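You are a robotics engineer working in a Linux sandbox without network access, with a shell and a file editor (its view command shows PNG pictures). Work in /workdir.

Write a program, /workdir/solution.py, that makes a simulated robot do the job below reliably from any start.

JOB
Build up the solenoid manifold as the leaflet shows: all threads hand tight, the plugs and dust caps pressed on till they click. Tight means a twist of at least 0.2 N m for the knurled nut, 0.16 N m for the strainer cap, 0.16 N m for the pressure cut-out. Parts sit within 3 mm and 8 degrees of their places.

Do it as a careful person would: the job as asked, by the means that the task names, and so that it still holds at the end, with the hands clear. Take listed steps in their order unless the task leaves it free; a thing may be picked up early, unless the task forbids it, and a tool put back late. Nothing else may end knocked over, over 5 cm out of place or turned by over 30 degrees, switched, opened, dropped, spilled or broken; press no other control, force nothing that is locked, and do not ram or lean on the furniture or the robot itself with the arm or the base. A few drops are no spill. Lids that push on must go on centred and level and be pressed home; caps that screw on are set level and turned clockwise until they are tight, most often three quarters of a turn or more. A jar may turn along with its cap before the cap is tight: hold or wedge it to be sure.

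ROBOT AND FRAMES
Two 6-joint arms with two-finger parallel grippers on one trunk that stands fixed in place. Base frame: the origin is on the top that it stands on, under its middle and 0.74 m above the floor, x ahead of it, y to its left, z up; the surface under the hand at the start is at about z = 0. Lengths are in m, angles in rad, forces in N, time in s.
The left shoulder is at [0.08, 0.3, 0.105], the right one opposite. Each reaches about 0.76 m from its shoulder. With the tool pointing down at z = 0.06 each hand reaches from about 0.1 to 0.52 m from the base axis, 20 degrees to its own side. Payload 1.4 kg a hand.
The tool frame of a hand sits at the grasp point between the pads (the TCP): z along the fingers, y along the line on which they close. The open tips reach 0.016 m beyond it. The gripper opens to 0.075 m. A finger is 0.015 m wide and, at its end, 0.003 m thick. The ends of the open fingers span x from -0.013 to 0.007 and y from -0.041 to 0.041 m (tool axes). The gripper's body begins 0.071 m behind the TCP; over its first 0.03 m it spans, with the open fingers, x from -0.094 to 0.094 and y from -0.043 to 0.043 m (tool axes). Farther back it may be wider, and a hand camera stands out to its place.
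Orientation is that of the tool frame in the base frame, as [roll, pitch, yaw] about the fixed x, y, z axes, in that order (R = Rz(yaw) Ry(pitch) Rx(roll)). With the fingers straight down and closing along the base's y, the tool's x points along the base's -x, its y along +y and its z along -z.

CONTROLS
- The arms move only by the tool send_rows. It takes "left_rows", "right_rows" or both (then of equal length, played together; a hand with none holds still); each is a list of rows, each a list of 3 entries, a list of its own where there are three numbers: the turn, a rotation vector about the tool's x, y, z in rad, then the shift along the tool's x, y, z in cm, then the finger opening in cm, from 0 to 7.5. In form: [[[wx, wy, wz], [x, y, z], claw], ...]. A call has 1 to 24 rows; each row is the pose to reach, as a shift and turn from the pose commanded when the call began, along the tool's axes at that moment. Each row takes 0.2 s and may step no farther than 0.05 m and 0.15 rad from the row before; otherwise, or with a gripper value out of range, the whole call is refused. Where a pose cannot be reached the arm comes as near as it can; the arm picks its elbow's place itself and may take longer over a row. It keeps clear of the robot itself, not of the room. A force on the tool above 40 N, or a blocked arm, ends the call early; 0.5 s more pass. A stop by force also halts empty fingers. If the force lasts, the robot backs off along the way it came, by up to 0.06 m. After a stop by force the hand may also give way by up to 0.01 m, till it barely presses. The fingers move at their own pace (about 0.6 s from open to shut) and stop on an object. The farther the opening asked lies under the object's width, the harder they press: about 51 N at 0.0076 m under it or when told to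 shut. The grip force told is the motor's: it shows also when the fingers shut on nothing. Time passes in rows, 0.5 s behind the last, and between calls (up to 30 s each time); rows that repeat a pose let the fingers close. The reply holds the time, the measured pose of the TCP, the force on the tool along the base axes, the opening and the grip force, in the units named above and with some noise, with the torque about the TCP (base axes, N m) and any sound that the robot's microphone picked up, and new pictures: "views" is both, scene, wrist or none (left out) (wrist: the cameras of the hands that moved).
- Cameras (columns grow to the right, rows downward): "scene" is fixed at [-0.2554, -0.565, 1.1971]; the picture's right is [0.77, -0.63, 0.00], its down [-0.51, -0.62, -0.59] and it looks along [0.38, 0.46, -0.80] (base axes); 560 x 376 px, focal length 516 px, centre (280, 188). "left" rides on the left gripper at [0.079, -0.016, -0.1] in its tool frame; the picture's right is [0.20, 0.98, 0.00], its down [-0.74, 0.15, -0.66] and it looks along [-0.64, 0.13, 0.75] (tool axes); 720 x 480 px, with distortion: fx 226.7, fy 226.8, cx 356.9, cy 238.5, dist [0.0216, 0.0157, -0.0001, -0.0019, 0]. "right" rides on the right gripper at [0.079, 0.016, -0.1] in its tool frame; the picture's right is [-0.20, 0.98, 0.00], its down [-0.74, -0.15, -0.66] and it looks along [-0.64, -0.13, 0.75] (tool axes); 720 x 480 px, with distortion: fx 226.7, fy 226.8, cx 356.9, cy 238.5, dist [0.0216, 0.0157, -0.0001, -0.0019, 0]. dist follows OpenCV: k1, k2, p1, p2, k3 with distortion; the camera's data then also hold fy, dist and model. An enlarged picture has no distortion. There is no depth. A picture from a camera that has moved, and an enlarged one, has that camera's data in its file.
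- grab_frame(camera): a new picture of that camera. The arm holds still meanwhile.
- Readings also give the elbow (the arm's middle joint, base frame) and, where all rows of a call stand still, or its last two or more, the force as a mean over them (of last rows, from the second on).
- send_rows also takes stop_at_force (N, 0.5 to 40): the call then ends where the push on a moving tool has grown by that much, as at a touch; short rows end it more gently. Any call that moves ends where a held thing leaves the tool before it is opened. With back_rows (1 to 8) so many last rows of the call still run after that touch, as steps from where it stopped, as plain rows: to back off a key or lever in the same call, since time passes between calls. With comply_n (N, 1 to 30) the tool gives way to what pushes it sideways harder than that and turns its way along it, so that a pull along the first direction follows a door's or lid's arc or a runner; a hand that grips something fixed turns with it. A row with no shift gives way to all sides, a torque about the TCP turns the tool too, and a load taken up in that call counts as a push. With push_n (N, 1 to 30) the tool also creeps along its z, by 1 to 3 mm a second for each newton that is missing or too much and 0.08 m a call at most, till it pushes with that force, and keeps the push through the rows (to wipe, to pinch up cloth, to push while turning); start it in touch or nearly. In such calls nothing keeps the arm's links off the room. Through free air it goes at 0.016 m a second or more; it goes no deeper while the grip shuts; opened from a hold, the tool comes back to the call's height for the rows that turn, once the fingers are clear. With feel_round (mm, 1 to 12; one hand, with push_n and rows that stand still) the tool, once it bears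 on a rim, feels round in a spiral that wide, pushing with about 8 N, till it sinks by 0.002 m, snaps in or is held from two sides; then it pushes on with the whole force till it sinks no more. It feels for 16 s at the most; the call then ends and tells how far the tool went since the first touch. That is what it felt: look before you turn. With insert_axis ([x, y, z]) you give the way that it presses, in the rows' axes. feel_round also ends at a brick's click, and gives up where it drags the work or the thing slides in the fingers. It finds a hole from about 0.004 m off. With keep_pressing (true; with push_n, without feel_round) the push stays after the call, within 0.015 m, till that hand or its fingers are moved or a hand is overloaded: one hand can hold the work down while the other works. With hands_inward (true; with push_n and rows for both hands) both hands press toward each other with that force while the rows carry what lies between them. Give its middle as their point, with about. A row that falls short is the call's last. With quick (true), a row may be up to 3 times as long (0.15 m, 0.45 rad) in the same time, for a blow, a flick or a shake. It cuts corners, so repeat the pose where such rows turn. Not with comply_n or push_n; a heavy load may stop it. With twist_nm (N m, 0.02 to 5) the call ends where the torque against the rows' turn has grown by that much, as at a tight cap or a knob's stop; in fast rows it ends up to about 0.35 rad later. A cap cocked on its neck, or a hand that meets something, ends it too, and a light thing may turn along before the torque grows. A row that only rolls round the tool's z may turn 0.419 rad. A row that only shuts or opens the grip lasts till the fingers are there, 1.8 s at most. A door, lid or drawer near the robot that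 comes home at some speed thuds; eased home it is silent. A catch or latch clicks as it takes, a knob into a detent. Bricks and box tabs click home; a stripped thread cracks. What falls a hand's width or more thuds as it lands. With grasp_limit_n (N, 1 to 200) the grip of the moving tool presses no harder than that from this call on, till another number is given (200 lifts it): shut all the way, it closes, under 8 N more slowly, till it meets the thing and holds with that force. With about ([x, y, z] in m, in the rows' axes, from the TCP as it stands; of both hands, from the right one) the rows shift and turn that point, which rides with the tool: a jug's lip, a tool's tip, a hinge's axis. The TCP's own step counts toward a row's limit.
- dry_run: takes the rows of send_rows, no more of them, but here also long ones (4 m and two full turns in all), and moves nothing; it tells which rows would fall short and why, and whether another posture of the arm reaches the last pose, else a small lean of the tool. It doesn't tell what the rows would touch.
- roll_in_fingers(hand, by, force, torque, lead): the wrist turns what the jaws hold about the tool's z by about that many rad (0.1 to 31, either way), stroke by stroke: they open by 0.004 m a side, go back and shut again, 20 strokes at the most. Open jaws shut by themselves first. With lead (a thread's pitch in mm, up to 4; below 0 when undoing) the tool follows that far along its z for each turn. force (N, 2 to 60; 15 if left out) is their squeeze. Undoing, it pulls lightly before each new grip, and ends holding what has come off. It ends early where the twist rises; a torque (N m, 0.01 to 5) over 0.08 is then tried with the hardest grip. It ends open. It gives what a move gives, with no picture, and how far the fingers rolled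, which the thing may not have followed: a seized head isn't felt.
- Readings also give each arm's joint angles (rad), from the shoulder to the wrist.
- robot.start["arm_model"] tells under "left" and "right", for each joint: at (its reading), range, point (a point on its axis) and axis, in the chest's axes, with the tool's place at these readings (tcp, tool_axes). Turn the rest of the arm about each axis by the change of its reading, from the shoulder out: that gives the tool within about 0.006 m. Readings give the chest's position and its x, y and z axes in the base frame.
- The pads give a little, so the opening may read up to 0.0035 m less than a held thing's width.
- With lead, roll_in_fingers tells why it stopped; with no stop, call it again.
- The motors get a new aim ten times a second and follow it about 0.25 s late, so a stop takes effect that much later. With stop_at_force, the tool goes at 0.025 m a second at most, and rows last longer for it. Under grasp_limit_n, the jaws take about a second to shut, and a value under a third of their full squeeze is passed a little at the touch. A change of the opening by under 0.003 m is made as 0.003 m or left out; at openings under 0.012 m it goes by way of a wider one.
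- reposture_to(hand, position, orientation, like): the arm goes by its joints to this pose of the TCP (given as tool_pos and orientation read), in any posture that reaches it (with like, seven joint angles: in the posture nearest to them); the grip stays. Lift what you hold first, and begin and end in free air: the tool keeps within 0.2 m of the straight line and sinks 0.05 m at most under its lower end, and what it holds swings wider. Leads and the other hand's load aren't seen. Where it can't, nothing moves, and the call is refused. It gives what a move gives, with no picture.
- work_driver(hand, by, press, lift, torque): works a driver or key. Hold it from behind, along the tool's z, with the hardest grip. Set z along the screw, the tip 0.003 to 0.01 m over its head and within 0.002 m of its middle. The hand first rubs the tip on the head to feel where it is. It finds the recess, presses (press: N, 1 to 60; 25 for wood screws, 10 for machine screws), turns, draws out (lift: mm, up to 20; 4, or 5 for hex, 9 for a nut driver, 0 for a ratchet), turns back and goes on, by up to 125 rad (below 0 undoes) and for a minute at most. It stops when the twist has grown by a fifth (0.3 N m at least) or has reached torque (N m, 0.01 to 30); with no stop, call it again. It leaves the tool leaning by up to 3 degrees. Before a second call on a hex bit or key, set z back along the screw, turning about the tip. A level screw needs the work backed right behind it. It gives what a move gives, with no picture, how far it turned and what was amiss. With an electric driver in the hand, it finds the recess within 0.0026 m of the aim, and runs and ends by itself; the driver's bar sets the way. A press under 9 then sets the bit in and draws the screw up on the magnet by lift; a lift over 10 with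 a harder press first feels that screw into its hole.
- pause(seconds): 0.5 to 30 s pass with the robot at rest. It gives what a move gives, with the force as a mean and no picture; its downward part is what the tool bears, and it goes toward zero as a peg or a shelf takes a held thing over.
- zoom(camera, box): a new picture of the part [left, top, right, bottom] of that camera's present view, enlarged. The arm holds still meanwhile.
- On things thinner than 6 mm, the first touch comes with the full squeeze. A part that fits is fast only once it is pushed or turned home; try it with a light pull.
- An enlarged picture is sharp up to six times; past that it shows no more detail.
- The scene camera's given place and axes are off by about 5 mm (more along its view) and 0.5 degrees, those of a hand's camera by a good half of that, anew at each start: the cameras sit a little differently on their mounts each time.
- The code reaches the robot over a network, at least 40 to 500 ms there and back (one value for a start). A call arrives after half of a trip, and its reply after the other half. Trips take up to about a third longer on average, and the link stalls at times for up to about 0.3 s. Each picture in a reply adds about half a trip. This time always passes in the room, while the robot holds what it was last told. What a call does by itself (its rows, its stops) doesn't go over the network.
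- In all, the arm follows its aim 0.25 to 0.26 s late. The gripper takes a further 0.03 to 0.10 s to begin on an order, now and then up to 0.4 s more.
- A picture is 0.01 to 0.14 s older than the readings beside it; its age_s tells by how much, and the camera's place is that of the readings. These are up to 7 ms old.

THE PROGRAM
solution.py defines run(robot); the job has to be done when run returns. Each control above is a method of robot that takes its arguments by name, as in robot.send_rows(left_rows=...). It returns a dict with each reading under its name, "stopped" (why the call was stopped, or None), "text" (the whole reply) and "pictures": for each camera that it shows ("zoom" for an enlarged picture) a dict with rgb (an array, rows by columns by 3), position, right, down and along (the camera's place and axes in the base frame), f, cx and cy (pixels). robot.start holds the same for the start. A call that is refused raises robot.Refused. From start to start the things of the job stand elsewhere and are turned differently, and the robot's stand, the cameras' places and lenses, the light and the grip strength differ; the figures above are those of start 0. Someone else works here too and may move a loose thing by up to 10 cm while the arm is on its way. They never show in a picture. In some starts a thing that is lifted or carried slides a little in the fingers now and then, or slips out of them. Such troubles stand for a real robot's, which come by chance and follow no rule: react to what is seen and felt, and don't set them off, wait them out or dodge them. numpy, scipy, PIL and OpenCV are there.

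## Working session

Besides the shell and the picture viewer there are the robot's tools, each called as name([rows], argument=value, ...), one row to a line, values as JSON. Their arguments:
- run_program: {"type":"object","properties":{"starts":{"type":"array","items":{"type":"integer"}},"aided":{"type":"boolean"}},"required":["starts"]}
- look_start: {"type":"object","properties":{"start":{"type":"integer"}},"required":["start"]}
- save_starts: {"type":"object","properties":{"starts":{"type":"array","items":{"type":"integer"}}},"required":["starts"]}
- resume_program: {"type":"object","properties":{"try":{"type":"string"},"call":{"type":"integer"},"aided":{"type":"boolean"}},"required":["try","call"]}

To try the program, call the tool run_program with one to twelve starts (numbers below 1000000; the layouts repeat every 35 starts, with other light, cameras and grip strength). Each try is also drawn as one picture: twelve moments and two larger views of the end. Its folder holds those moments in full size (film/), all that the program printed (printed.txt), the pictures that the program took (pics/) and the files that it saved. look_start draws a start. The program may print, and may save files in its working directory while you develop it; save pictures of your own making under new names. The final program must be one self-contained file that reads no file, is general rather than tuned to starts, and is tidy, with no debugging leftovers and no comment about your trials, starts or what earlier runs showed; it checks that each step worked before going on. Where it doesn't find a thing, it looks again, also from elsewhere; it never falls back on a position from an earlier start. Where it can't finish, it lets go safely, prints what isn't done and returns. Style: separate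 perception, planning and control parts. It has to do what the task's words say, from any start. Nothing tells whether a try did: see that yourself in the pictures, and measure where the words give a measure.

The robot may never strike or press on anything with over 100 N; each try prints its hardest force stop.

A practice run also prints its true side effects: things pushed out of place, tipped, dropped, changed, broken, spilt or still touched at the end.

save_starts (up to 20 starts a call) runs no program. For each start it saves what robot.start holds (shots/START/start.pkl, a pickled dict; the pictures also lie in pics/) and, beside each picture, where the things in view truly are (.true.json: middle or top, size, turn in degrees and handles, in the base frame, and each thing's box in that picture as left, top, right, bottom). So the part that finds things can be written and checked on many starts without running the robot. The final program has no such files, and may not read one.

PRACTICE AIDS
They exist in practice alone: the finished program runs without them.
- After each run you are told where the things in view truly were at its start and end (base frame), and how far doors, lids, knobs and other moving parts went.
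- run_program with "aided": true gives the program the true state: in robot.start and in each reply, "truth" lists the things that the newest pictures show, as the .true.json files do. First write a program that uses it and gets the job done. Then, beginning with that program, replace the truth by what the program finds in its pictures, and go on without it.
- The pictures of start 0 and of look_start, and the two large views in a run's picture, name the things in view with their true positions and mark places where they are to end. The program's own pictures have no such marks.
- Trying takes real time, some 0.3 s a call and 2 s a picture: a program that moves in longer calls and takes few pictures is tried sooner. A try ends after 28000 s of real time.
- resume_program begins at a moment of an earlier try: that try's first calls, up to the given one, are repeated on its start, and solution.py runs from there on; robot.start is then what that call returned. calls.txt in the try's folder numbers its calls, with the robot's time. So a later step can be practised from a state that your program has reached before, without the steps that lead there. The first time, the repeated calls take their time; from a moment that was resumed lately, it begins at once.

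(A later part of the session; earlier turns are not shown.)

```bash
cd /workdir && cat src/j_job.py
```

```text
# =====================================================================================================================
# The job: looking round, handling the parts, and the order of work
# =====================================================================================================================


class Scout:
    """Takes the cameras to where they see what is needed."""

    NEAR, FAR = (0.06, 0.09, 0.12), (0.14, 0.18, 0.22)

    def __init__(self, robot, world):
        self.robot, self.world, self.eyes = robot, world, Eyes(robot, world)
        self.finder = Finder(self.eyes)
        self.arms = {side: Arm(robot, world, side) for side in SIDES}

    def park(self, *sides):
        for side in sides:
            if np.abs(self.arms[side].joints - PARKED).max() > 0.1:
                self.arms[side].travel(PARKED)

    def arm(self, side):
        """An arm to work with, once the other is out of its way."""
        self.park(other_side(side))
        return self.arms[side]

    def look_with(self, side, point, distances, near, without=None):
        """Brings an empty hand's camera to where it sees a point; tells whether there is such a place."""
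        for joints in itertools.islice(viewpoints(self.world, side, point, distances, near, without), 4):
            with contextlib.suppress(Trouble):
                self.arm(side).travel(joints, WIDEST)
                return True
        return False

    def look_at(self, point, distances, without=None, span=None, roll=0.0):
        """A picture of a point, or None, from the nearer hand that can get there; roll asks for another side."""
        for side in sorted(SIDES, key=lambda side: np.linalg.norm(point[:2] - self.world.models[side].chain.base)):
            near = self.arms[side].joints.copy()
            near[5] -= np.copysign(roll, near[5])
            if self.look_with(side, point, distances, near, without):
                return self.eyes.take(side, point if span else None, span)
        return None

    def prepare(self):
        """Finds the manifold and the leaflet, learns the arms' errors from them, and looks for the parts."""
        world, eyes = self.world, self.eyes
        for view in self.overviews():
            if eyes.find_manifold(view):
                eyes.find_leaflet(view)
                break
        else:
            raise Trouble("the manifold is not to be found")
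        self.park(*SIDES)
        if not world.leaflet.parent:
            eyes.find_leaflet(eyes.take("scene"))
        eyes.measure_thing(eyes.take("scene", world.frame(world.manifold)[:3, 3], 0.5), world.manifold)
        for side in SIDES:
            self.calibrate(side)
        self.search(lambda: not world.missing())

    def overviews(self):
        yield self.eyes.adopt("scene", self.robot.start["pictures"]["scene"])
        self.park(*SIDES)
        yield self.eyes.take("scene")
        for side in SIDES:
            self.arm(side).travel(FOLDED - [0, 0.1, 0.3, 0, 0, 0])
            yield self.eyes.take(side)

    def calibrate(self, side):
        world, eyes = self.world, self.eyes
        for x, distances, roll in ((0, (0.2, 0.25, 0.3), 0), (-0.06, (0.1, 0.15, 0.2, 0.3), 1.2),
                                   (0.06, (0.1, 0.15, 0.2, 0.3), -1.2)):
            point = apply(world.frame(world.manifold), (x, 0, 0.04))
            if self.look_with(side, point, distances, np.r_[self.arms[side].joints[0], FOLDED[1:5], roll], world.manifold):
                view = eyes.take(side)
                eyes.measure_fingers(view)
                eyes.measure_thing(view, world.manifold, retries=10)

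    def search(self, content, thorough=False):
        """Looks for the missing parts from one place after another, until content() says that it may stop."""
        for views, perched in self.sweeps(thorough):
            self.finder.detect(list(filter(None, views)), perched)
            if content():
                break

    def sweeps(self, thorough):
        """Views of where parts were last, of the whole bench, of what that left hidden, and of all from close by."""
        world, finder = self.world, self.finder
        places = [part.last_place for part in world.missing() if part.last_place is not None]
        centre = places[-1] if places else world.frame(world.manifold)[:3, 3]
        finder.restart()
        for place in places:
            yield [self.look_at(place, self.FAR)], False
        self.park(*SIDES)
        yield self.eyes.tiles("scene", 3), False
        for spot in itertools.islice(finder.spots(centre), 16):
            yield [self.look_at(spot, self.FAR)], False
        if thorough:
            for part in world.loose(centre):
                world.lose(part)
            finder.restart()
            for spot in itertools.islice(finder.spots(centre), 60):
                yield [self.look_at(spot, self.NEAR)], True

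    def inspect(self, part, hold=None):
        """Measures a loose part and its neighbours from close by, if it can with the hand that is to take it."""
        world, middle = self.world, self.world.middle(part)
        if hold and self.look_with(hold.side, middle, self.NEAR, self.arms[hold.side].joints_for(hold.tool)[0], part):
            view = self.eyes.take(hold.side, middle, 0.2)
        else:
            view = self.look_at(middle, self.NEAR + self.FAR, part, 0.2)
        if view and not self.finder.confirm(view, part):
            raise Trouble(f"the {part.kind.name} is not where it was")
        for other in world.loose(middle, 0.08) if view else ():
            if other is not part:
                self.finder.check(view, other)
        if view and world.missing():
            self.finder.detect([view])

    def sight_held(self, side, part, step):
        """Measures how a part sits in the hand, and how it lies to a step's seat; tells whether it was seen."""
        world, eyes = self.world, self.eyes
        view = eyes.take(side, world.middle(part), 0.18)
        if step:
            eyes.measure_thing(view, world.manifold)
            if step.base and world.mounted(step.base):
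                eyes.measure_thing(view, world.mounted(step.base))
        return self.finder.confirm_held(view, part)

    def looks_seated(self, side, part):
        """Whether a part that was just put on is as low as it should be; one that is not there is trouble."""
        world, step, view = self.world, part.step, self.eyes.take(side, self.world.middle(part), 0.2)
        if not self.finder.confirm_mounted(view, part):
            view = self.look_at(world.middle(part), self.NEAR, part, 0.2, roll=1.5) or view
            if not self.finder.confirm_mounted(view, part) and self.finder.absent(view, part):
                world.lose(part)
                raise Trouble(f"the {part.kind.name} did not stay on its seat")
        doubt = np.sqrt(world.belief.spread(world.belief.pose(part))[2, 2])
        return world.belief.values[part][2, 3] < (step.seat + 2.5) * MM + 2 * doubt

    def review(self):
        """Looks over the finished manifold; an outer part that is plainly gone counts as missing."""
        world = self.world
        for x in (HOUSING, 0, NIPPLE):
            view = self.look_at(apply(world.frame(world.manifold), np.array([x, 0, 120]) * MM), self.NEAR, span=0.3)
            if view and self.eyes.measure_thing(view, world.manifold):
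                for part in world.parts:
                    if part.step and part.step.method != "slide":
                        self.finder.check(view, part)


class Handler:
    """Moves parts about, one grasp, carry or set-down at a time, and plans anew after each."""

    def __init__(self, scout):
        self.scout, self.world, self.eyes, self.arms = scout, scout.world, scout.eyes, scout.arms
        self.failed_holds = []

    @contextlib.contextmanager
    def trying(self, hold):
        """The arm for a hold, which is noted if it leads to trouble."""
        try:
            yield self.scout.arm(hold.side)
        except Trouble:
            self.failed_holds.append(hold)
            raise

    def next_hold(self, part, step):
        holds = Router(self.world, part, self.failed_holds).plan(step)
        if not holds and self.failed_holds:
            holds = Router(self.world, part).plan(step)
        if not holds:
            if step:
                self.make_room(part, step)
            raise Trouble(f"no hand can get at the {part.kind.name} and bring it to its place")
        return holds[0]

    def bring(self, part, step):
        """Makes one move toward a step's seat or, with no step, a free place; gives the hold once the part is there."""
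        hold = self.next_hold(part, step)
        if part.parent == "bench":
            self.scout.inspect(part, hold)
            hold = self.next_hold(part, step)
            self.grasp(part, hold)
            self.arms[hold.side].rise(HOVER)
            return None
        if part.parent == "manifold":
            self.grasp(part, hold)
        elif not self.carry(part, hold):
            return None
        elif not hold.station.step:
            self.set_down(part, hold)
        return hold if hold.station.step is step else None

    def grasp(self, part, hold):
        """Comes down on a part, with a last look from just over it, and grips it."""
        world, lift = self.world, hold.station.lift

        def aim(height):
            return shifted(world.frame(part) @ hold.spin @ hold.grasp.frame, height * Z)

        with self.trying(hold) as arm:
            top = apply(world.frame(part), part.kind.hull.corners)[:, 2].max()
            clear = np.clip(top + 7 * MM - apply(aim(0), TIP * Z)[2], 15 * MM, lift)
            arm.travel(arm.joints_for(aim(lift))[0], hold.opening)
            for height in (lift, clear):
                planned = world.middle(part)
                self.scout.finder.check(self.eyes.take(arm.side, planned, 0.17), part)
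                if part.parent is None or np.linalg.norm(world.middle(part) - planned) > 6 * MM:
                    raise Trouble(f"the {part.kind.name} has moved")
                arm.settle(aim(clear), 1.5 * MM, tries=2)
            try:
                arm.settle(aim(3 * MM), 1.5 * MM, 0.008, 1)
                if arm.tool[2, 3] > aim(7 * MM)[2, 3]:
                    raise Trouble(f"the fingers do not get down beside the {part.kind.name}")
                arm.settle(aim(0), 0.7 * MM, 0.004, 2)
                arm.grip(part.kind.squeeze)
                if not arm.holds(hold.grasp.width):
                    raise Trouble(f"the {part.kind.name} was not gripped well")
            except Trouble:
                arm.release(hold.opening)
                arm.rise(lift)
                raise
            world.attach(part, hold)

    def carry(self, part, hold):
        """Takes a held part to over a station; tells whether it still sits in the hand as planned."""
        world, step = self.world, hold.station.step
        with self.trying(hold) as arm:
            arm.travel(arm.joints_for(shifted(hold.tool, hold.station.lift * Z))[0])
            if step:
                self.eyes.measure_thing(self.eyes.take(arm.side), world.manifold, retries=4)
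                if step.base and world.mounted(step.base):
                    world.mount(world.mounted(step.base), step.base, 1 * MM)
            if not self.scout.sight_held(arm.side, part, step) and step and len(self.failed_holds) < 2:
                raise Trouble(f"the {part.kind.name} is not to be seen in the hand")
        return (separation(world.belief.values[part], inv(hold.grasp.frame)) < (3 * MM, 5 * DEG)).all()

    def set_down(self, part, hold):
        frame = hold.station.frame
        tool = frame @ hold.spin @ inv(self.world.belief.values[part])
        with self.trying(hold) as arm:
            arm.settle(shifted(tool, 6 * MM * Z), 1.2 * MM, 0.008, 2)
            if arm.tool[2, 3] > tool[2, 3] + 11 * MM:
                arm.rise(HOVER)
                raise Trouble(f"something lies where the {part.kind.name} was to go")
            arm.glide(shifted(tool, -2 * MM * Z), 0.003)
            arm.release(hold.opening)
            self.world.put(part, "bench", frame, resting_spread(frame, part.kind, 3 * MM, 5 * DEG))
            arm.rise(HOVER)

    def fit_on(self, part, hold):
        """Puts a held part on its seat, fastens it and lets go; tells whether it felt or sounded home."""
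        step = hold.station.step
        with self.trying(hold) as arm:
            seating = Seating(arm, part, hold)
            try:
                if seating.height > step.mouth + 3:
                    seating.hover(6, 1 * MM)
                    self.scout.sight_held(arm.side, part, step)
                    seating.hover(3, 0.5 * MM)
                    seating.lower(max(step.mouth - 6, step.rest))
                    self.scout.sight_held(arm.side, part, step)
                seating.lower(step.rest)
            except Trouble:
                arm.rise(max(step.mouth + 10 - seating.height, 5) * MM)
                raise
            try:
                home = step.method == "slide" or (seating.screw() if step.method == "screw" else seating.press())
            finally:
                seating.leave()
            return home or (step.method == "press" and seating.poke())

    def take_stock(self):
        """Notices a part that has left a hand, and looks for what has newly gone missing."""
        world = self.world
        for side, arm in self.arms.items():
            if part := world.held(side):
                arm.grip(part.kind.squeeze)
                if arm.holds(part.grasp_width):
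                    return
                world.lose(part)
        long_gone = sum(part.last_place is None for part in world.missing())
        if len(world.missing()) > long_gone:
            self.scout.search(lambda: len(world.missing()) <= long_gone)
            for part in world.missing():
                part.last_place = None

    def clear(self, part):
        """Takes a part to a free place on the bench."""
        for _ in range(6):
            with contextlib.suppress(Trouble):
                self.take_stock()
                if part.parent is None or self.bring(part, None):
                    return

    def empty_hands(self):
        for part in filter(None, map(self.world.held, SIDES)):
            self.clear(part)

    def make_room(self, part, step):
        """For a part that cannot be brought to its seat: looks closer, then moves away what lies next to either."""
        world = self.world
        self.empty_hands()
        if part.parent == "bench":
            self.scout.inspect(part)
        if part.parent and not Router(world, part).plan(step):
            for other in world.loose(world.middle(part), 0.1) + world.loose(world.seat(step, 0)[:3, 3], 0.1):
                if other is not part and Router(world, other).best_hold(0):
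                    self.clear(other)
                    break

    def clear_ahead(self, step):
        """Moves away loose parts near a step's seat that the parts which go on before them would wall in."""
        world = self.world
        for part in world.loose(world.seat(step, 0)[:3, 3], 0.11):
            last = max(number for number, other in enumerate(STEPS) if other.kind is part.kind)
            coming = [Body(other.kind.hull, world.seat(other, other.seat))
                      for other in STEPS[:last] if not world.mounted(other)]
            if part.parent == "bench" and coming:
                now, later = (Router(world, part, extra=extra).best_hold(0) for extra in ((), coming))
                if now and (not later or later.cost > now.cost + 1):
                    self.clear(part)


class Job:
    """Takes the steps in their order, makes sure of each, and makes good what goes wrong."""

    MOVES = 24  # The most moves, good and bad, that one part gets.

    def __init__(self, robot):
        self.world = World(robot.start)
        self.scout = Scout(robot, self.world)
        self.handler, self.unconfirmed = Handler(self.scout), []

    def build(self):
        self.scout.prepare()
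        for _ in range(2):
            for step in STEPS:
                if not self.world.mounted(step) and not self.do(step):
                    self.unconfirmed.append(step)
            self.scout.review()
            if all(map(self.world.mounted, STEPS)):
                break

    def do(self, step):
        """Puts one part on; tells whether it is known to be home."""
        handler, fittings, troubles = self.handler, 0, []
        handler.failed_holds = []
        handler.clear_ahead(step)
        for _ in range(self.MOVES):
            part = self.choose(step)
            try:
                if hold := handler.bring(part, step):
                    felt = handler.fit_on(part, hold)
                    seen, fittings = self.scout.looks_seated(hold.side, part), fittings + 1
                    if felt and (seen or fittings > 1):
                        return True
                    if fittings >= 3:
                        break
            except Trouble as trouble:
                troubles.append(trouble)
                if len(troubles) % 2 == 0:
                    handler.empty_hands()
        if not self.world.mounted(step):
            raise troubles[-1] if troubles else Trouble(f"the {step.kind.name} did not reach its seat")
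        return False

    def choose(self, step):
        """The part to go on with: one that is in a hand or on the seat, else the nearest of its kind."""
        world = self.world

        def stock():
            begun = filter(None, [*map(world.held, SIDES), world.mounted(step)])
            return [part for part in (*begun, *world.loose(world.seat(step, 0)[:3, 3])) if part.kind is step.kind]

        with contextlib.suppress(Trouble):
            self.handler.take_stock()
        if any(part and part.kind is not step.kind for part in map(world.held, SIDES)):
            raise Trouble("a part cannot be put down")
        if not stock():
            self.scout.search(stock, thorough=True)
        if not stock():
            raise Trouble(f"no {step.kind.name} is to be found")
        return stock()[0]

    def finish(self):
        """Puts down what is still held, takes the hands away and tells what is not done."""
        self.handler.empty_hands()
        for side, arm in self.scout.arms.items():
            with contextlib.suppress(Trouble):
                if part := self.world.held(side):
                    arm.release(WIDEST)
                    self.world.lose(part)
                self.scout.park(side)
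        for number, step in enumerate(STEPS, 1):
            if not self.world.mounted(step):
                print(f"Not done: part {number}, the {step.kind.name}.")
            elif step in self.unconfirmed:
                print(f"Not known to be home: part {number}, the {step.kind.name}.")


def run(robot):
    job = Job(robot)
    try:
        job.build()
    except Trouble as trouble:
        print(f"Gave up: {trouble}.")
    finally:
        job.finish()
```

```bash
cd /workdir && cat src/i_control.py; cat dev/logging_layer.py dev/mk.py dev/rl.py dev/subset.py
```

```text
# =====================================================================================================================
# Control: moving one arm, and the moves that put a part on its seat
# =====================================================================================================================


class Trouble(Exception):
    """Something went otherwise than planned."""


class Stopped(Trouble):
    """The robot ended a move early."""


class Arm:
    """Moves an arm in true poses. Its commands lead the readings by what friction and weight hold the joints back."""

    MOST_LEAD = 0.025
    STIFFNESS = np.array([80, 90, 90, 10, 10, 10])  # N m per radian that a joint lags behind its command.
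    FULL_GRIP = 50

    def __init__(self, robot, world, side):
        self.robot, self.world, self.side, self.model = robot, world, side, world.models[side]
        self.command, self.lead, self.opening = self.joints, np.zeros(6), WIDEST
        self.doubt, self.clicked, self.reply = 0.0, False, robot.start

    @property
    def joints(self):
        return self.world.joints[self.side]

    @property
    def tool(self):
        return self.model.tool(self.joints).frame

    @property
    def gap(self):
        return self.world.gaps[self.side]

    def reading(self, name):
        return self.reply[f"{self.side}_{name}"]

    def joints_for(self, tools):
        joints, room = self.model.inverse(np.reshape(tools, (-1, 4, 4)))
        if room.min() < 0.003:
            raise Trouble("a pose is out of reach")
        return joints

    def send(self, commands, **options):
        """Plays rows of joint commands."""
        chain = self.model.chain
        commands = np.clip(commands, chain.limits[:, 0] + 0.004, chain.limits[:, 1] - 0.004)
        for rows in np.array_split(commands, 1 + (len(commands) - 1) // 24):
            steps = inv(chain.forward(self.command)) @ chain.forward(rows)
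            entries = [[rotvec(step).tolist(), (100 * step[:3, 3]).tolist(), 100 * float(self.opening)] for step in steps]
            try:
                self.reply = reply = self.robot.send_rows(**{self.side + "_rows": entries}, **options)
            except self.robot.Refused as refusal:
                raise Trouble(f"a move was refused: {refusal}") from refusal
            self.world.read(reply)
            self.command = rows[-1]
            self.clicked |= any(sound in str(reply.get("heard")) for sound in ("snap", "click"))
            if reply["stopped"] or "out of reach" in reply["text"]:
                self.command, self.lead, self.doubt = self.joints, np.zeros(6), 1.0
                raise Stopped(reply["stopped"] or "the arm fell short")

    def reckon(self):
        """After a stop the command is not known; in free air it lies close to the reading."""
        self.command = self.command + self.doubt * (self.joints - self.command)
        self.doubt /= 1 + self.doubt

    def rows_along(self, postures, paces):
        """Picks rows from close postures so that each step is allowed and moves the hand by about its pace (m)."""
        tools = self.model.chain.forward(postures)
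        shifts = np.linalg.norm(np.diff(tools[:, :3, 3], axis=0), axis=1)
        turns = Rotation.from_matrix(tools[1:, :3, :3] @ tools[:-1, :3, :3].transpose(0, 2, 1)).magnitude()
        swings = np.abs(np.diff(postures, axis=0)).max(1)
        efforts = np.max([shifts / 0.042, turns / 0.13, (shifts + 0.06 * swings) / paces], axis=0)
        efforts = np.r_[0, np.cumsum(efforts + 1e-9)]
        marks = np.linspace(0, efforts[-1], 2 + int(efforts[-1]))[1:]
        return np.array([np.interp(marks, efforts, column) for column in postures.T]).T

    def travel(self, goal, opening=None):
        """Goes to a posture along a free path, the slower the nearer it comes to anything or to its end."""
        space = Space(self.world, self.side, self.gap if opening is None else max(self.gap, opening))
        path = space.route(self.joints, goal)
        if path is None:
            raise Trouble("there is no free way")
        postures, marks = space.along(path, 0.004)
        room = np.minimum(np.interp(marks, marks[::4], space.clearance(postures[::4])), 0.6 * (marks[-1] - marks))
        postures += np.linspace(self.command - self.joints, np.zeros(6), len(postures))
        self.opening, self.lead = self.opening if opening is None else opening, np.zeros(6)
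        self.send(np.r_[self.rows_along(postures, np.clip(1.5 * room[1:], 0.012, 0.07)), [goal]],
                  **({} if opening is None else {"grasp_limit_n": self.FULL_GRIP}))
        self.reckon()

    def follow(self, tools, pace=0.012, rests=2, **options):
        """Moves the command through true poses that lie close together."""
        rows = self.rows_along(np.r_[[self.command], self.joints_for(tools) + self.lead], pace)
        self.send(np.r_[rows, rows[[-1] * rests]], **options)

    def glide(self, tool, pace=0.012, rests=2):
        """Moves the command along a straight line to a true pose."""
        start = self.model.tool(self.command - self.lead).frame
        way = difference(tool, start)
        self.follow([nudged(start, share * way) for share in np.linspace(0, 1, 12)[1:]], pace, rests)

    def correct(self, tool, within, tries):
        """In free air, makes up for the joints' lag until the tool is at a true pose to within a distance (m)."""
        for left in range(tries, -1, -1):
            self.lead = np.clip(self.command - self.joints, -self.MOST_LEAD, self.MOST_LEAD)
            if not left or np.linalg.norm(difference(tool, self.tool) * [1, 1, 0.4, 0.02, 0.02, 0.01]) < within:
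                break
            self.glide(tool, 0.004)

    def settle(self, tool, within, pace=0.012, tries=4):
        self.glide(tool, pace)
        self.correct(tool, within, tries)

    def rise(self, height):
        """Goes straight up by a height, or by as much of it as is in reach."""
        tools = np.array([shifted(self.tool, share * height * Z) for share in np.linspace(0, 1, 9)])
        reached = np.cumprod(self.model.inverse(tools)[1] > 0.005).sum()
        if reached > 1:
            self.glide(tools[reached - 1], rests=1)

    def work_fingers(self, opening, done, **options):
        self.opening = opening
        for _ in range(4):
            with contextlib.suppress(Stopped):
                self.send(self.command[None], **options)
            if done():
                break

    def grip(self, force):
        self.work_fingers(0.0, lambda: self.reading("finger_force") > 0.75 * min(force, 35), grasp_limit_n=force)

    def release(self, opening):
        self.work_fingers(opening, lambda: self.gap > opening - 1.5 * MM)
        self.reckon()

    def holds(self, width):
        return -6.5 * MM < self.gap - width < 3 * MM

    def push(self, point, forces):
        """Leans straight down on a point with growing forces until something clicks, and eases off again."""
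        jacobian = self.model.chain.jacobian(self.joints + self.model.error(self.joints[None])[0])
        give, eased = jacobian.T @ np.r_[-Z, np.cross(point - self.tool[:3, 3], -Z)] / self.STIFFNESS, self.command
        with contextlib.suppress(Stopped):
            for force in forces:
                rows = self.rows_along(np.linspace(self.command, eased + force * give, 12), 0.008)
                self.send(np.r_[rows, rows[[-1, -1]]])
                if self.clicked:
                    break
            self.send(self.rows_along(np.linspace(self.command, eased, 12), 0.02))


class Seating:
    """Puts a held part onto its seat. Heights are those of the part's foot over the bench, in millimetres."""

    OVERSHOOT = 3.5  # How far below a height the command goes, so that the lagging arm gets there.
    TWIST = 0.26  # N m from which on a thread counts as tight.
    RUNNING_GRIP, WRINGING_GRIP = 30, 40  # N; the fingers slip round a part at about 0.01 N m for each.

    def __init__(self, arm, part, hold):
        self.arm, self.world, self.part, self.hold, self.step = arm, arm.world, part, hold, hold.station.step
        arm.clicked = False

    @property
    def in_hand(self):
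        return self.world.belief.values[self.part]

    @property
    def height(self):
        return (self.arm.tool @ self.in_hand)[2, 3] / MM

    @property
    def turn(self):
        """How far clockwise the hand has turned from its hold."""
        return (0.6 - heading((self.arm.tool @ inv(self.tool(0)))[:, 0])) % (2 * np.pi) - 0.6

    def tool(self, height, turn=0.0):
        return self.world.seat(self.step, height) @ self.hold.spin @ pose(turn=-turn * Z) @ inv(self.in_hand)

    def hover(self, over, within):
        self.arm.settle(self.tool(self.step.mouth + over), within, 0.004)

    def lower(self, height):
        """Lets the part down to a height, and stirs it in growing circles where it catches."""
        start = max(self.height, height)
        for stage in np.linspace(start, height, 2 + int((start - height) / 14))[1:]:
            for radius in (0, 1.5 * MM, 3 * MM, 4.5 * MM):
                if radius:
                    self.stir(radius)
                self.arm.glide(self.tool(stage - self.OVERSHOOT), 0.003)
                if self.height < stage + 1.8:
                    break
            else:
                raise Trouble(f"the {self.part.kind.name} catches on its seat")

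    def stir(self, radius):
        height, twist = self.height - self.OVERSHOOT, 0 if self.part.kind.turned else 4 * DEG
        self.arm.follow([shifted(self.tool(height, twist * np.sin(k * np.pi / 4.75)),
                                 radius * min(1, (1 + k) / 3, (19 - k) / 3) * np.array([np.cos(k), np.sin(k), 0]))
                         for k in range(20)], 0.005)

    def press(self):
        """Presses the part on as hard as the grip bears; tells whether it clicked."""
        if not self.arm.clicked:
            self.arm.grip(35)
            self.arm.push(self.world.seat(self.step, self.height)[:3, 3], (12, 20))
        return self.arm.clicked

    def poke(self):
        """Presses the part, once it is let go, home with the shut finger tips; tells whether it clicked."""
        arm, turn = self.arm, self.arm.tool[:3, :3]
        top = self.world.seat(self.step, self.step.rest)[:3, 3] + self.part.kind.height * Z
        lowest = np.interp(turn[2, 0], [-0.05, 0.05], [FINGER_FRONT, FINGER[0][1]])
        tool = pose(top - turn @ np.array([lowest * MM, 0, TIP]), turn)
        arm.settle(shifted(tool, 7 * MM * Z), 1.5 * MM, tries=2)
        arm.grip(30)
        arm.settle(shifted(tool, 3 * MM * Z), 0.7 * MM, 0.004)
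        arm.glide(shifted(tool, -self.OVERSHOOT * MM * Z), 0.003)
        arm.push(top, (22, 28, 33, 38))
        arm.rise(15 * MM)
        arm.release(self.hold.opening)
        return arm.clicked

    def screw(self):
        """Turns the part stroke by stroke until it resists, and again with a new grip; tells whether it did."""
        step, first, turned, resisted = self.step, min(self.height, self.step.rest), 0.0, False
        self.arm.grip(self.RUNNING_GRIP)
        while turned < step.turn + 25:
            height = np.interp(turned + self.hold.stroke / 2, [0, step.turn], [first, step.seat])
            if turned:
                self.regrip(height, self.WRINGING_GRIP if resisted else self.RUNNING_GRIP)
            # The last stroke runs out without a stop, since a stop would let the hand twist back.
            if resisted and self.stroke(height, min(self.hold.stroke, 0.45), 0.003):
                return True
            resisted = not resisted and self.stroke(height, self.hold.stroke, 0.01, twist_nm=self.TWIST)
            turned += max(self.turn, 0.1)
        return False

    def stroke(self, height, angle, pace, **options):
        """Turns the part clockwise with a light push; tells whether it resisted with the twist."""
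        try:
            self.arm.follow([self.tool(height - 1.5, turn) for turn in np.linspace(0, angle, 24)], pace, **options)
        except Stopped as stop:
            if "torque" not in str(stop):
                raise
            return True
        return self.arm.reading("torque")[2] > self.TWIST

    def regrip(self, height, force):
        self.arm.release(self.hold.opening)
        self.arm.follow([self.tool(height, turn) for turn in np.linspace(max(self.turn, 0), 0, 24)], 0.02)
        self.arm.correct(self.tool(height), 1.2 * MM, 2)
        self.arm.grip(force)
        if not self.arm.holds(self.hold.grasp.width):
            raise Trouble(f"the {self.part.kind.name} is no longer between the fingers")

    def leave(self):
        """Lets go of the part on its seat and draws the hand out."""
        step = self.step
        self.arm.release(self.hold.opening)
        self.world.mount(self.part, step, 4 * MM)
        self.arm.rise(self.hold.station.lift + (step.rest - step.seat) * MM)

# ---- development logging ----
import pickle, time, traceback, builtins, os
np.set_printoptions(precision=4, suppress=True, linewidth=200)
_LOG = open("log.txt", "w", buffering=1)
_REC, _FITS, _SNAPS, _SIGHTS = [], [], [], []
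def say(*a): _LOG.write(" ".join(str(x) for x in a) + "\n")
def print(*a, **k): say("##", *a); builtins.print(*a, **k)
def mmdeg(d): return " ".join("%.1f" % a for a in np.r_[d[:3] / MM, d[3:] / DEG])
def name_of(shape):
    return next((k.name for k in KINDS if k.shape is shape), "manifold" if shape is MANIFOLD else "leaflet" if shape is LEAFLET else "fingers")
class Spy:
    def __init__(s, robot): s.r, s.start, s.n, s.clock, s.truth = robot, robot.start, 0, 0, []
    def __getattr__(s, name):
        f = getattr(s.r, name)
        if name == "Refused": return f
        def call(**kw):
            r = f(**kw); s.n += 1; s.clock = r.get("clock", s.clock)
            _REC.append((name, kw, {k: v for k, v in r.items() if k != "pictures"},
                         {c: {k: v for k, v in p.items() if k != "rgb"} for c, p in (r.get("pictures") or {}).items()}))
            if r.get("truth"): s.truth = r["truth"].get("things", []) if isinstance(r["truth"], dict) else r["truth"]
            side = "left" if "left_rows" in kw or kw.get("hand") == "left" else "right"
            if name not in ("zoom", "grab_frame", "dry_run"):
                extra = [l for l in r["text"].split("\n") if l.strip() and not l.lstrip().startswith(("left_", "right_", "clock", "chest", "left joints", "right joints", "stopped"))]
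                say("[%d %.0fs]" % (s.n, s.clock), name[:4], side[0], len(kw.get(side + "_rows", [])), {k: v for k, v in kw.items() if "rows" not in k} or "",
                    "gap %.1f" % (r[side + "_grip_width"] * 1000), "g", r[side + "_finger_force"], "F", r[side + "_contact_force"], "T", r[side + "_torque"], (r["stopped"] or "")[:90], " / ".join(extra)[:300])
            else: say("[%d]" % s.n, name, kw.get("camera"))
            return r
        return call
def snapshot(world):
    return dict(joints=dict(world.joints), gaps=dict(world.gaps), values={k: v.copy() for k, v in world.belief.values.items() if not isinstance(k, Thing)},
        things=[(name_of(t.shape), t.parent, world.frame(t)) for t in (world.manifold, world.leaflet, *world.parts) if t.parent])
def _note(self, view, shape, best, step, surprise):
    say("    fit", view.name, name_of(shape), "q%.2f n%d s%.1f |" % (best.quality, best.count, surprise), mmdeg(step))
    _FITS.append(dict(call=view.call, camera=view.camera, wood=view.wood, shape=name_of(shape), frame=best.frame, quality=best.quality, count=best.count, surprise=surprise, name=view.name, step=step,
        information=best.information, **{**snapshot(self.world), "all_joints": dict(self.world.joints), "joints": view.joints}))
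Eyes.note = _note
def _wrap(cls, name, before=None, after=None):
    f = getattr(cls, name)
    def g(self, *a, **k):
        if before: before(self, *a, **k)
        t = time.process_time(); r = f(self, *a, **k)
        if after: after(self, r, time.process_time() - t, *a, **k)
        return r
    setattr(cls, name, g)
def _adopted(self, view, t, *a, **k):
    view.call = self.robot.n; _SNAPS.append(dict(call=view.call, name=view.name, camera=view.camera, wood=view.wood, **snapshot(self.world)))
_wrap(Eyes, "adopt", after=_adopted)
def _identified(self, f, t, view, place, *a, **k):
    say("    cand", view.call, (place[:2] * 1000).round(), f.kind.name, "up", f.frame[2, :3].round() + 0, "m%.0f q%.2f %s cpu %.1f" % (f.merit, f.quality, "" if f.flat else "LEAN", t))
    _SIGHTS.append(dict(call=view.call, place=place, kind=f.kind.name, frame=f.frame, merit=f.merit, quality=f.quality, flat=f.flat))
_wrap(Finder, "identify", after=_identified)
_presence = presence
def presence(view, body, others):
    p = _presence(view, body, others); say("    presence", name_of(body.shape), "%.2f" % p); return p
_wrap(Arm, "glide", after=lambda self, r, t, tool, *a, **k: say("    miss", mmdeg(difference(self.tool, tool))))
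_wrap(Arm, "travel", after=lambda self, r, t, goal, *a, **k: say("    arrive", ((self.joints - goal) * 1000).round(), "cpu %.1f" % t))
def _hold(h): return "%s(%.3f %.3f) t%d o%.0f c%.1f" % (h.side[0], *h.tool[:2, 3], np.arccos(-h.tool[2, 2].clip(-1, 1)) / DEG * np.sign(h.tool[2, 0]), (h.opening - h.grasp.width) * 500, h.cost) + (" s%.1f" % h.stroke if h.stroke else "")
_wrap(Router, "plan", after=lambda self, H, t, *a, **k: say("  plan", self.kind.name, "cpu %.1f" % t, " | ".join(map(_hold, H))))
for _c, _n in [(Scout, "inspect"), (Scout, "looks_seated")] + [(Handler, n) for n in ("grasp", "carry", "set_down", "fit_on", "clear", "make_room")]:
    _wrap(_c, _n, before=lambda self, *a, _n=_n, **k: (lambda part: say("==", _n, part.kind.name, part.parent and (self.world.middle(part) * 1000).round(1), "%.0fs" % self.eyes.robot.clock))(next(x for x in a if isinstance(x, Thing))))
_wrap(Scout, "search", before=lambda self, *a, **k: say("== search", k, [p.kind.name for p in self.world.missing()]), after=lambda self, r, t, *a, **k: say("== searched; missing", [p.kind.name for p in self.world.missing()]))
def truth_near(robot, point):
    T = [t for t in robot.truth if "centre" in t and np.linalg.norm((np.array(t["centre"]) - point)[:2]) < 0.025 and t["centre"][2] > 0.03]
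    return " ; ".join("%s %s y%s t%s %s" % (t["name"], t["centre"], t["yaw"], t["tilt"], t["foot_top_z"]) for t in T[-9:])
def _at(self, tag):
    f = inv(self.world.seat(self.step, 0)) @ self.arm.tool @ self.in_hand
    say("    AT", tag, (f[:3, 3] / MM).round(1), "tilt", (f[:2, 2] / DEG).round(1), "turn %.2f" % self.turn)
for _n in ("hover", "lower", "stir", "press", "stroke", "regrip", "poke"):
    _wrap(Seating, _n, before=(lambda self, *a, **k: _at(self, "caught")) if _n == "stir" else None, after=None if _n == "poke" else lambda self, r, t, *a, _n=_n, **k: _at(self, "%s %s" % (_n, "" if r is None else r)))
def _seated(self, r, t, side, part):
    f = self.world.belief.values[part]
    say("  SEATED", part.kind.name, r, (f[:3, 3] / MM).round(1), (rotvec(f) / DEG).round(1), "sd %.1f" % (np.sqrt(self.world.belief.spread(self.world.belief.pose(part))[2, 2]) / MM), "TRUTH", truth_near(self.robot, self.world.middle(part)))
_wrap(Scout, "looks_seated", after=_seated)
_wrap(Job, "do", before=lambda self, step: say("#### step", STEPS.index(step) + 1, step.kind.name, "%.0fs" % self.scout.robot.clock), after=lambda self, r, t, step: (say("#### done", step.kind.name, r, "cpu %.0f" % t), dump(self)))
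_wrap(Trouble, "__init__", before=lambda self, *a: say("!! TROUBLE", str(a[0])[:100], "<", " < ".join(f.name for f in traceback.extract_stack()[::-1] if f.name not in ("g", "<lambda>"))[:110]))
def dump(job):
    pickle.dump(dict(start=job.scout.robot.start, calls=_REC, fits=_FITS, snaps=_SNAPS, sights=_SIGHTS, end=snapshot(job.world)), open("rec.pkl", "wb"))
def run(robot):
    job = Job(Spy(robot))
    try:
        try: job.build()
        except Trouble as trouble: print(f"Gave up: {trouble}.")
        finally: job.finish()
    except Exception: print(traceback.format_exc()[-700:])
    print("end %.0fs cpu %.0f" % (job.scout.robot.clock, time.process_time())); dump(job)
exec(open('/workdir/dev/rl.py').read())
KB={k.name:k for k in KINDS}
def world_from(R,snap):
    w=World(R.rec['start'])
    w.joints.update(snap.get('all_joints') or snap['joints']); w.gaps.update(snap['gaps'])
    for k,v in snap['values'].items(): w.belief.values[k]=v.copy()
    w.belief.covariance*=0.003
    tiny=spread_of(1*MM,0.5*DEG)
    for name,parent,f in snap['things']:
        t=w.manifold if name=='manifold' else w.leaflet if name=='leaflet' else next(p for p in w.missing() if p.kind.name==name)
        w.put(t,parent,inv(w.origin(parent).frame)@f,tiny)
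        if parent in SIDES: t.grasp_width=t.kind.grasps[0].width
        if parent=='manifold' and t.kind:
            t.step=min((s for s in STEPS if s.kind is t.kind),key=lambda s:np.linalg.norm(w.seat(s,s.seat)[:3,3]-f[:3,3]))
    return w
def view_from(R,snap,w=None):
    w=w or world_from(R,snap); v=R.view(snap); v.name=snap['name']
    v.robot=[b for side in SIDES for b in w.arm_bodies(side) if side!=v.name or b.shape not in (HAND,LIMB_SHAPES[4])]
    if v.name in SIDES: v.robot.append(Body(PALM,w.origin(v.name).frame))
    return w,v
def snap_at(R,call): return next(s for s in R.rec['snaps'] if s['call']==call)
def hold_s(h): return "%s(%.3f %.3f) t%d o%.0f c%.1f" % (h.side[0], *h.tool[:2, 3], np.arccos(-h.tool[2, 2].clip(-1, 1)) / DEG * np.sign(h.tool[2, 0]), (h.opening - h.grasp.width) * 500, h.cost) + (" s%.1f" % h.stroke if h.stroke else "")
exec(open('/workdir/dev/lib2.py').read())
from PIL import Image
class Run:
    def __init__(s,d):
        s.d=d=glob.glob('/workdir/runs/'+d+'*')[0] if not os.path.isdir(d) else d
        s.rec=pickle.load(open(d+'/rec.pkl','rb')); s.calls=s.rec['calls']; s.fits=s.rec['fits']
        z=sorted(glob.glob(d+'/pics/*_zoom.png'),key=lambda f:int(os.path.basename(f).split('_')[0])); n=[i+1 for i,c in enumerate(s.calls) if c[0]=='zoom']
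        s.files=dict(zip(n,z)); assert len(n)==len(z),(len(n),len(z))
    def rgb(s,n): return np.array(Image.open(s.files[n]).convert('RGB'))
    def pic(s,n): return dict(s.calls[n-1][3]['zoom'],rgb=s.rgb(n))
    def view(s,f):
        v=View(s.pic(f['call'])); v.camera=f['camera']; v.wood=f['wood']; return v
    def sheet(s,ns,out,cols=3,w=480):
        ims=[]
        for n in ns:
            im=s.rgb(n).copy(); cv2.putText(im,str(n),(5,30),0,1,(0,255,255),2); ims.append(im)
        mont(ims,out,cols,w)
SHAPES={k.name:k.shape for k in KINDS}; SHAPES.update(manifold=MANIFOLD,leaflet=LEAFLET)
def _subset(self):
    self.scout.prepare()
    for k in (5, 8, 11, 14):
        self.do(STEPS[k])
Job.build = _subset
```

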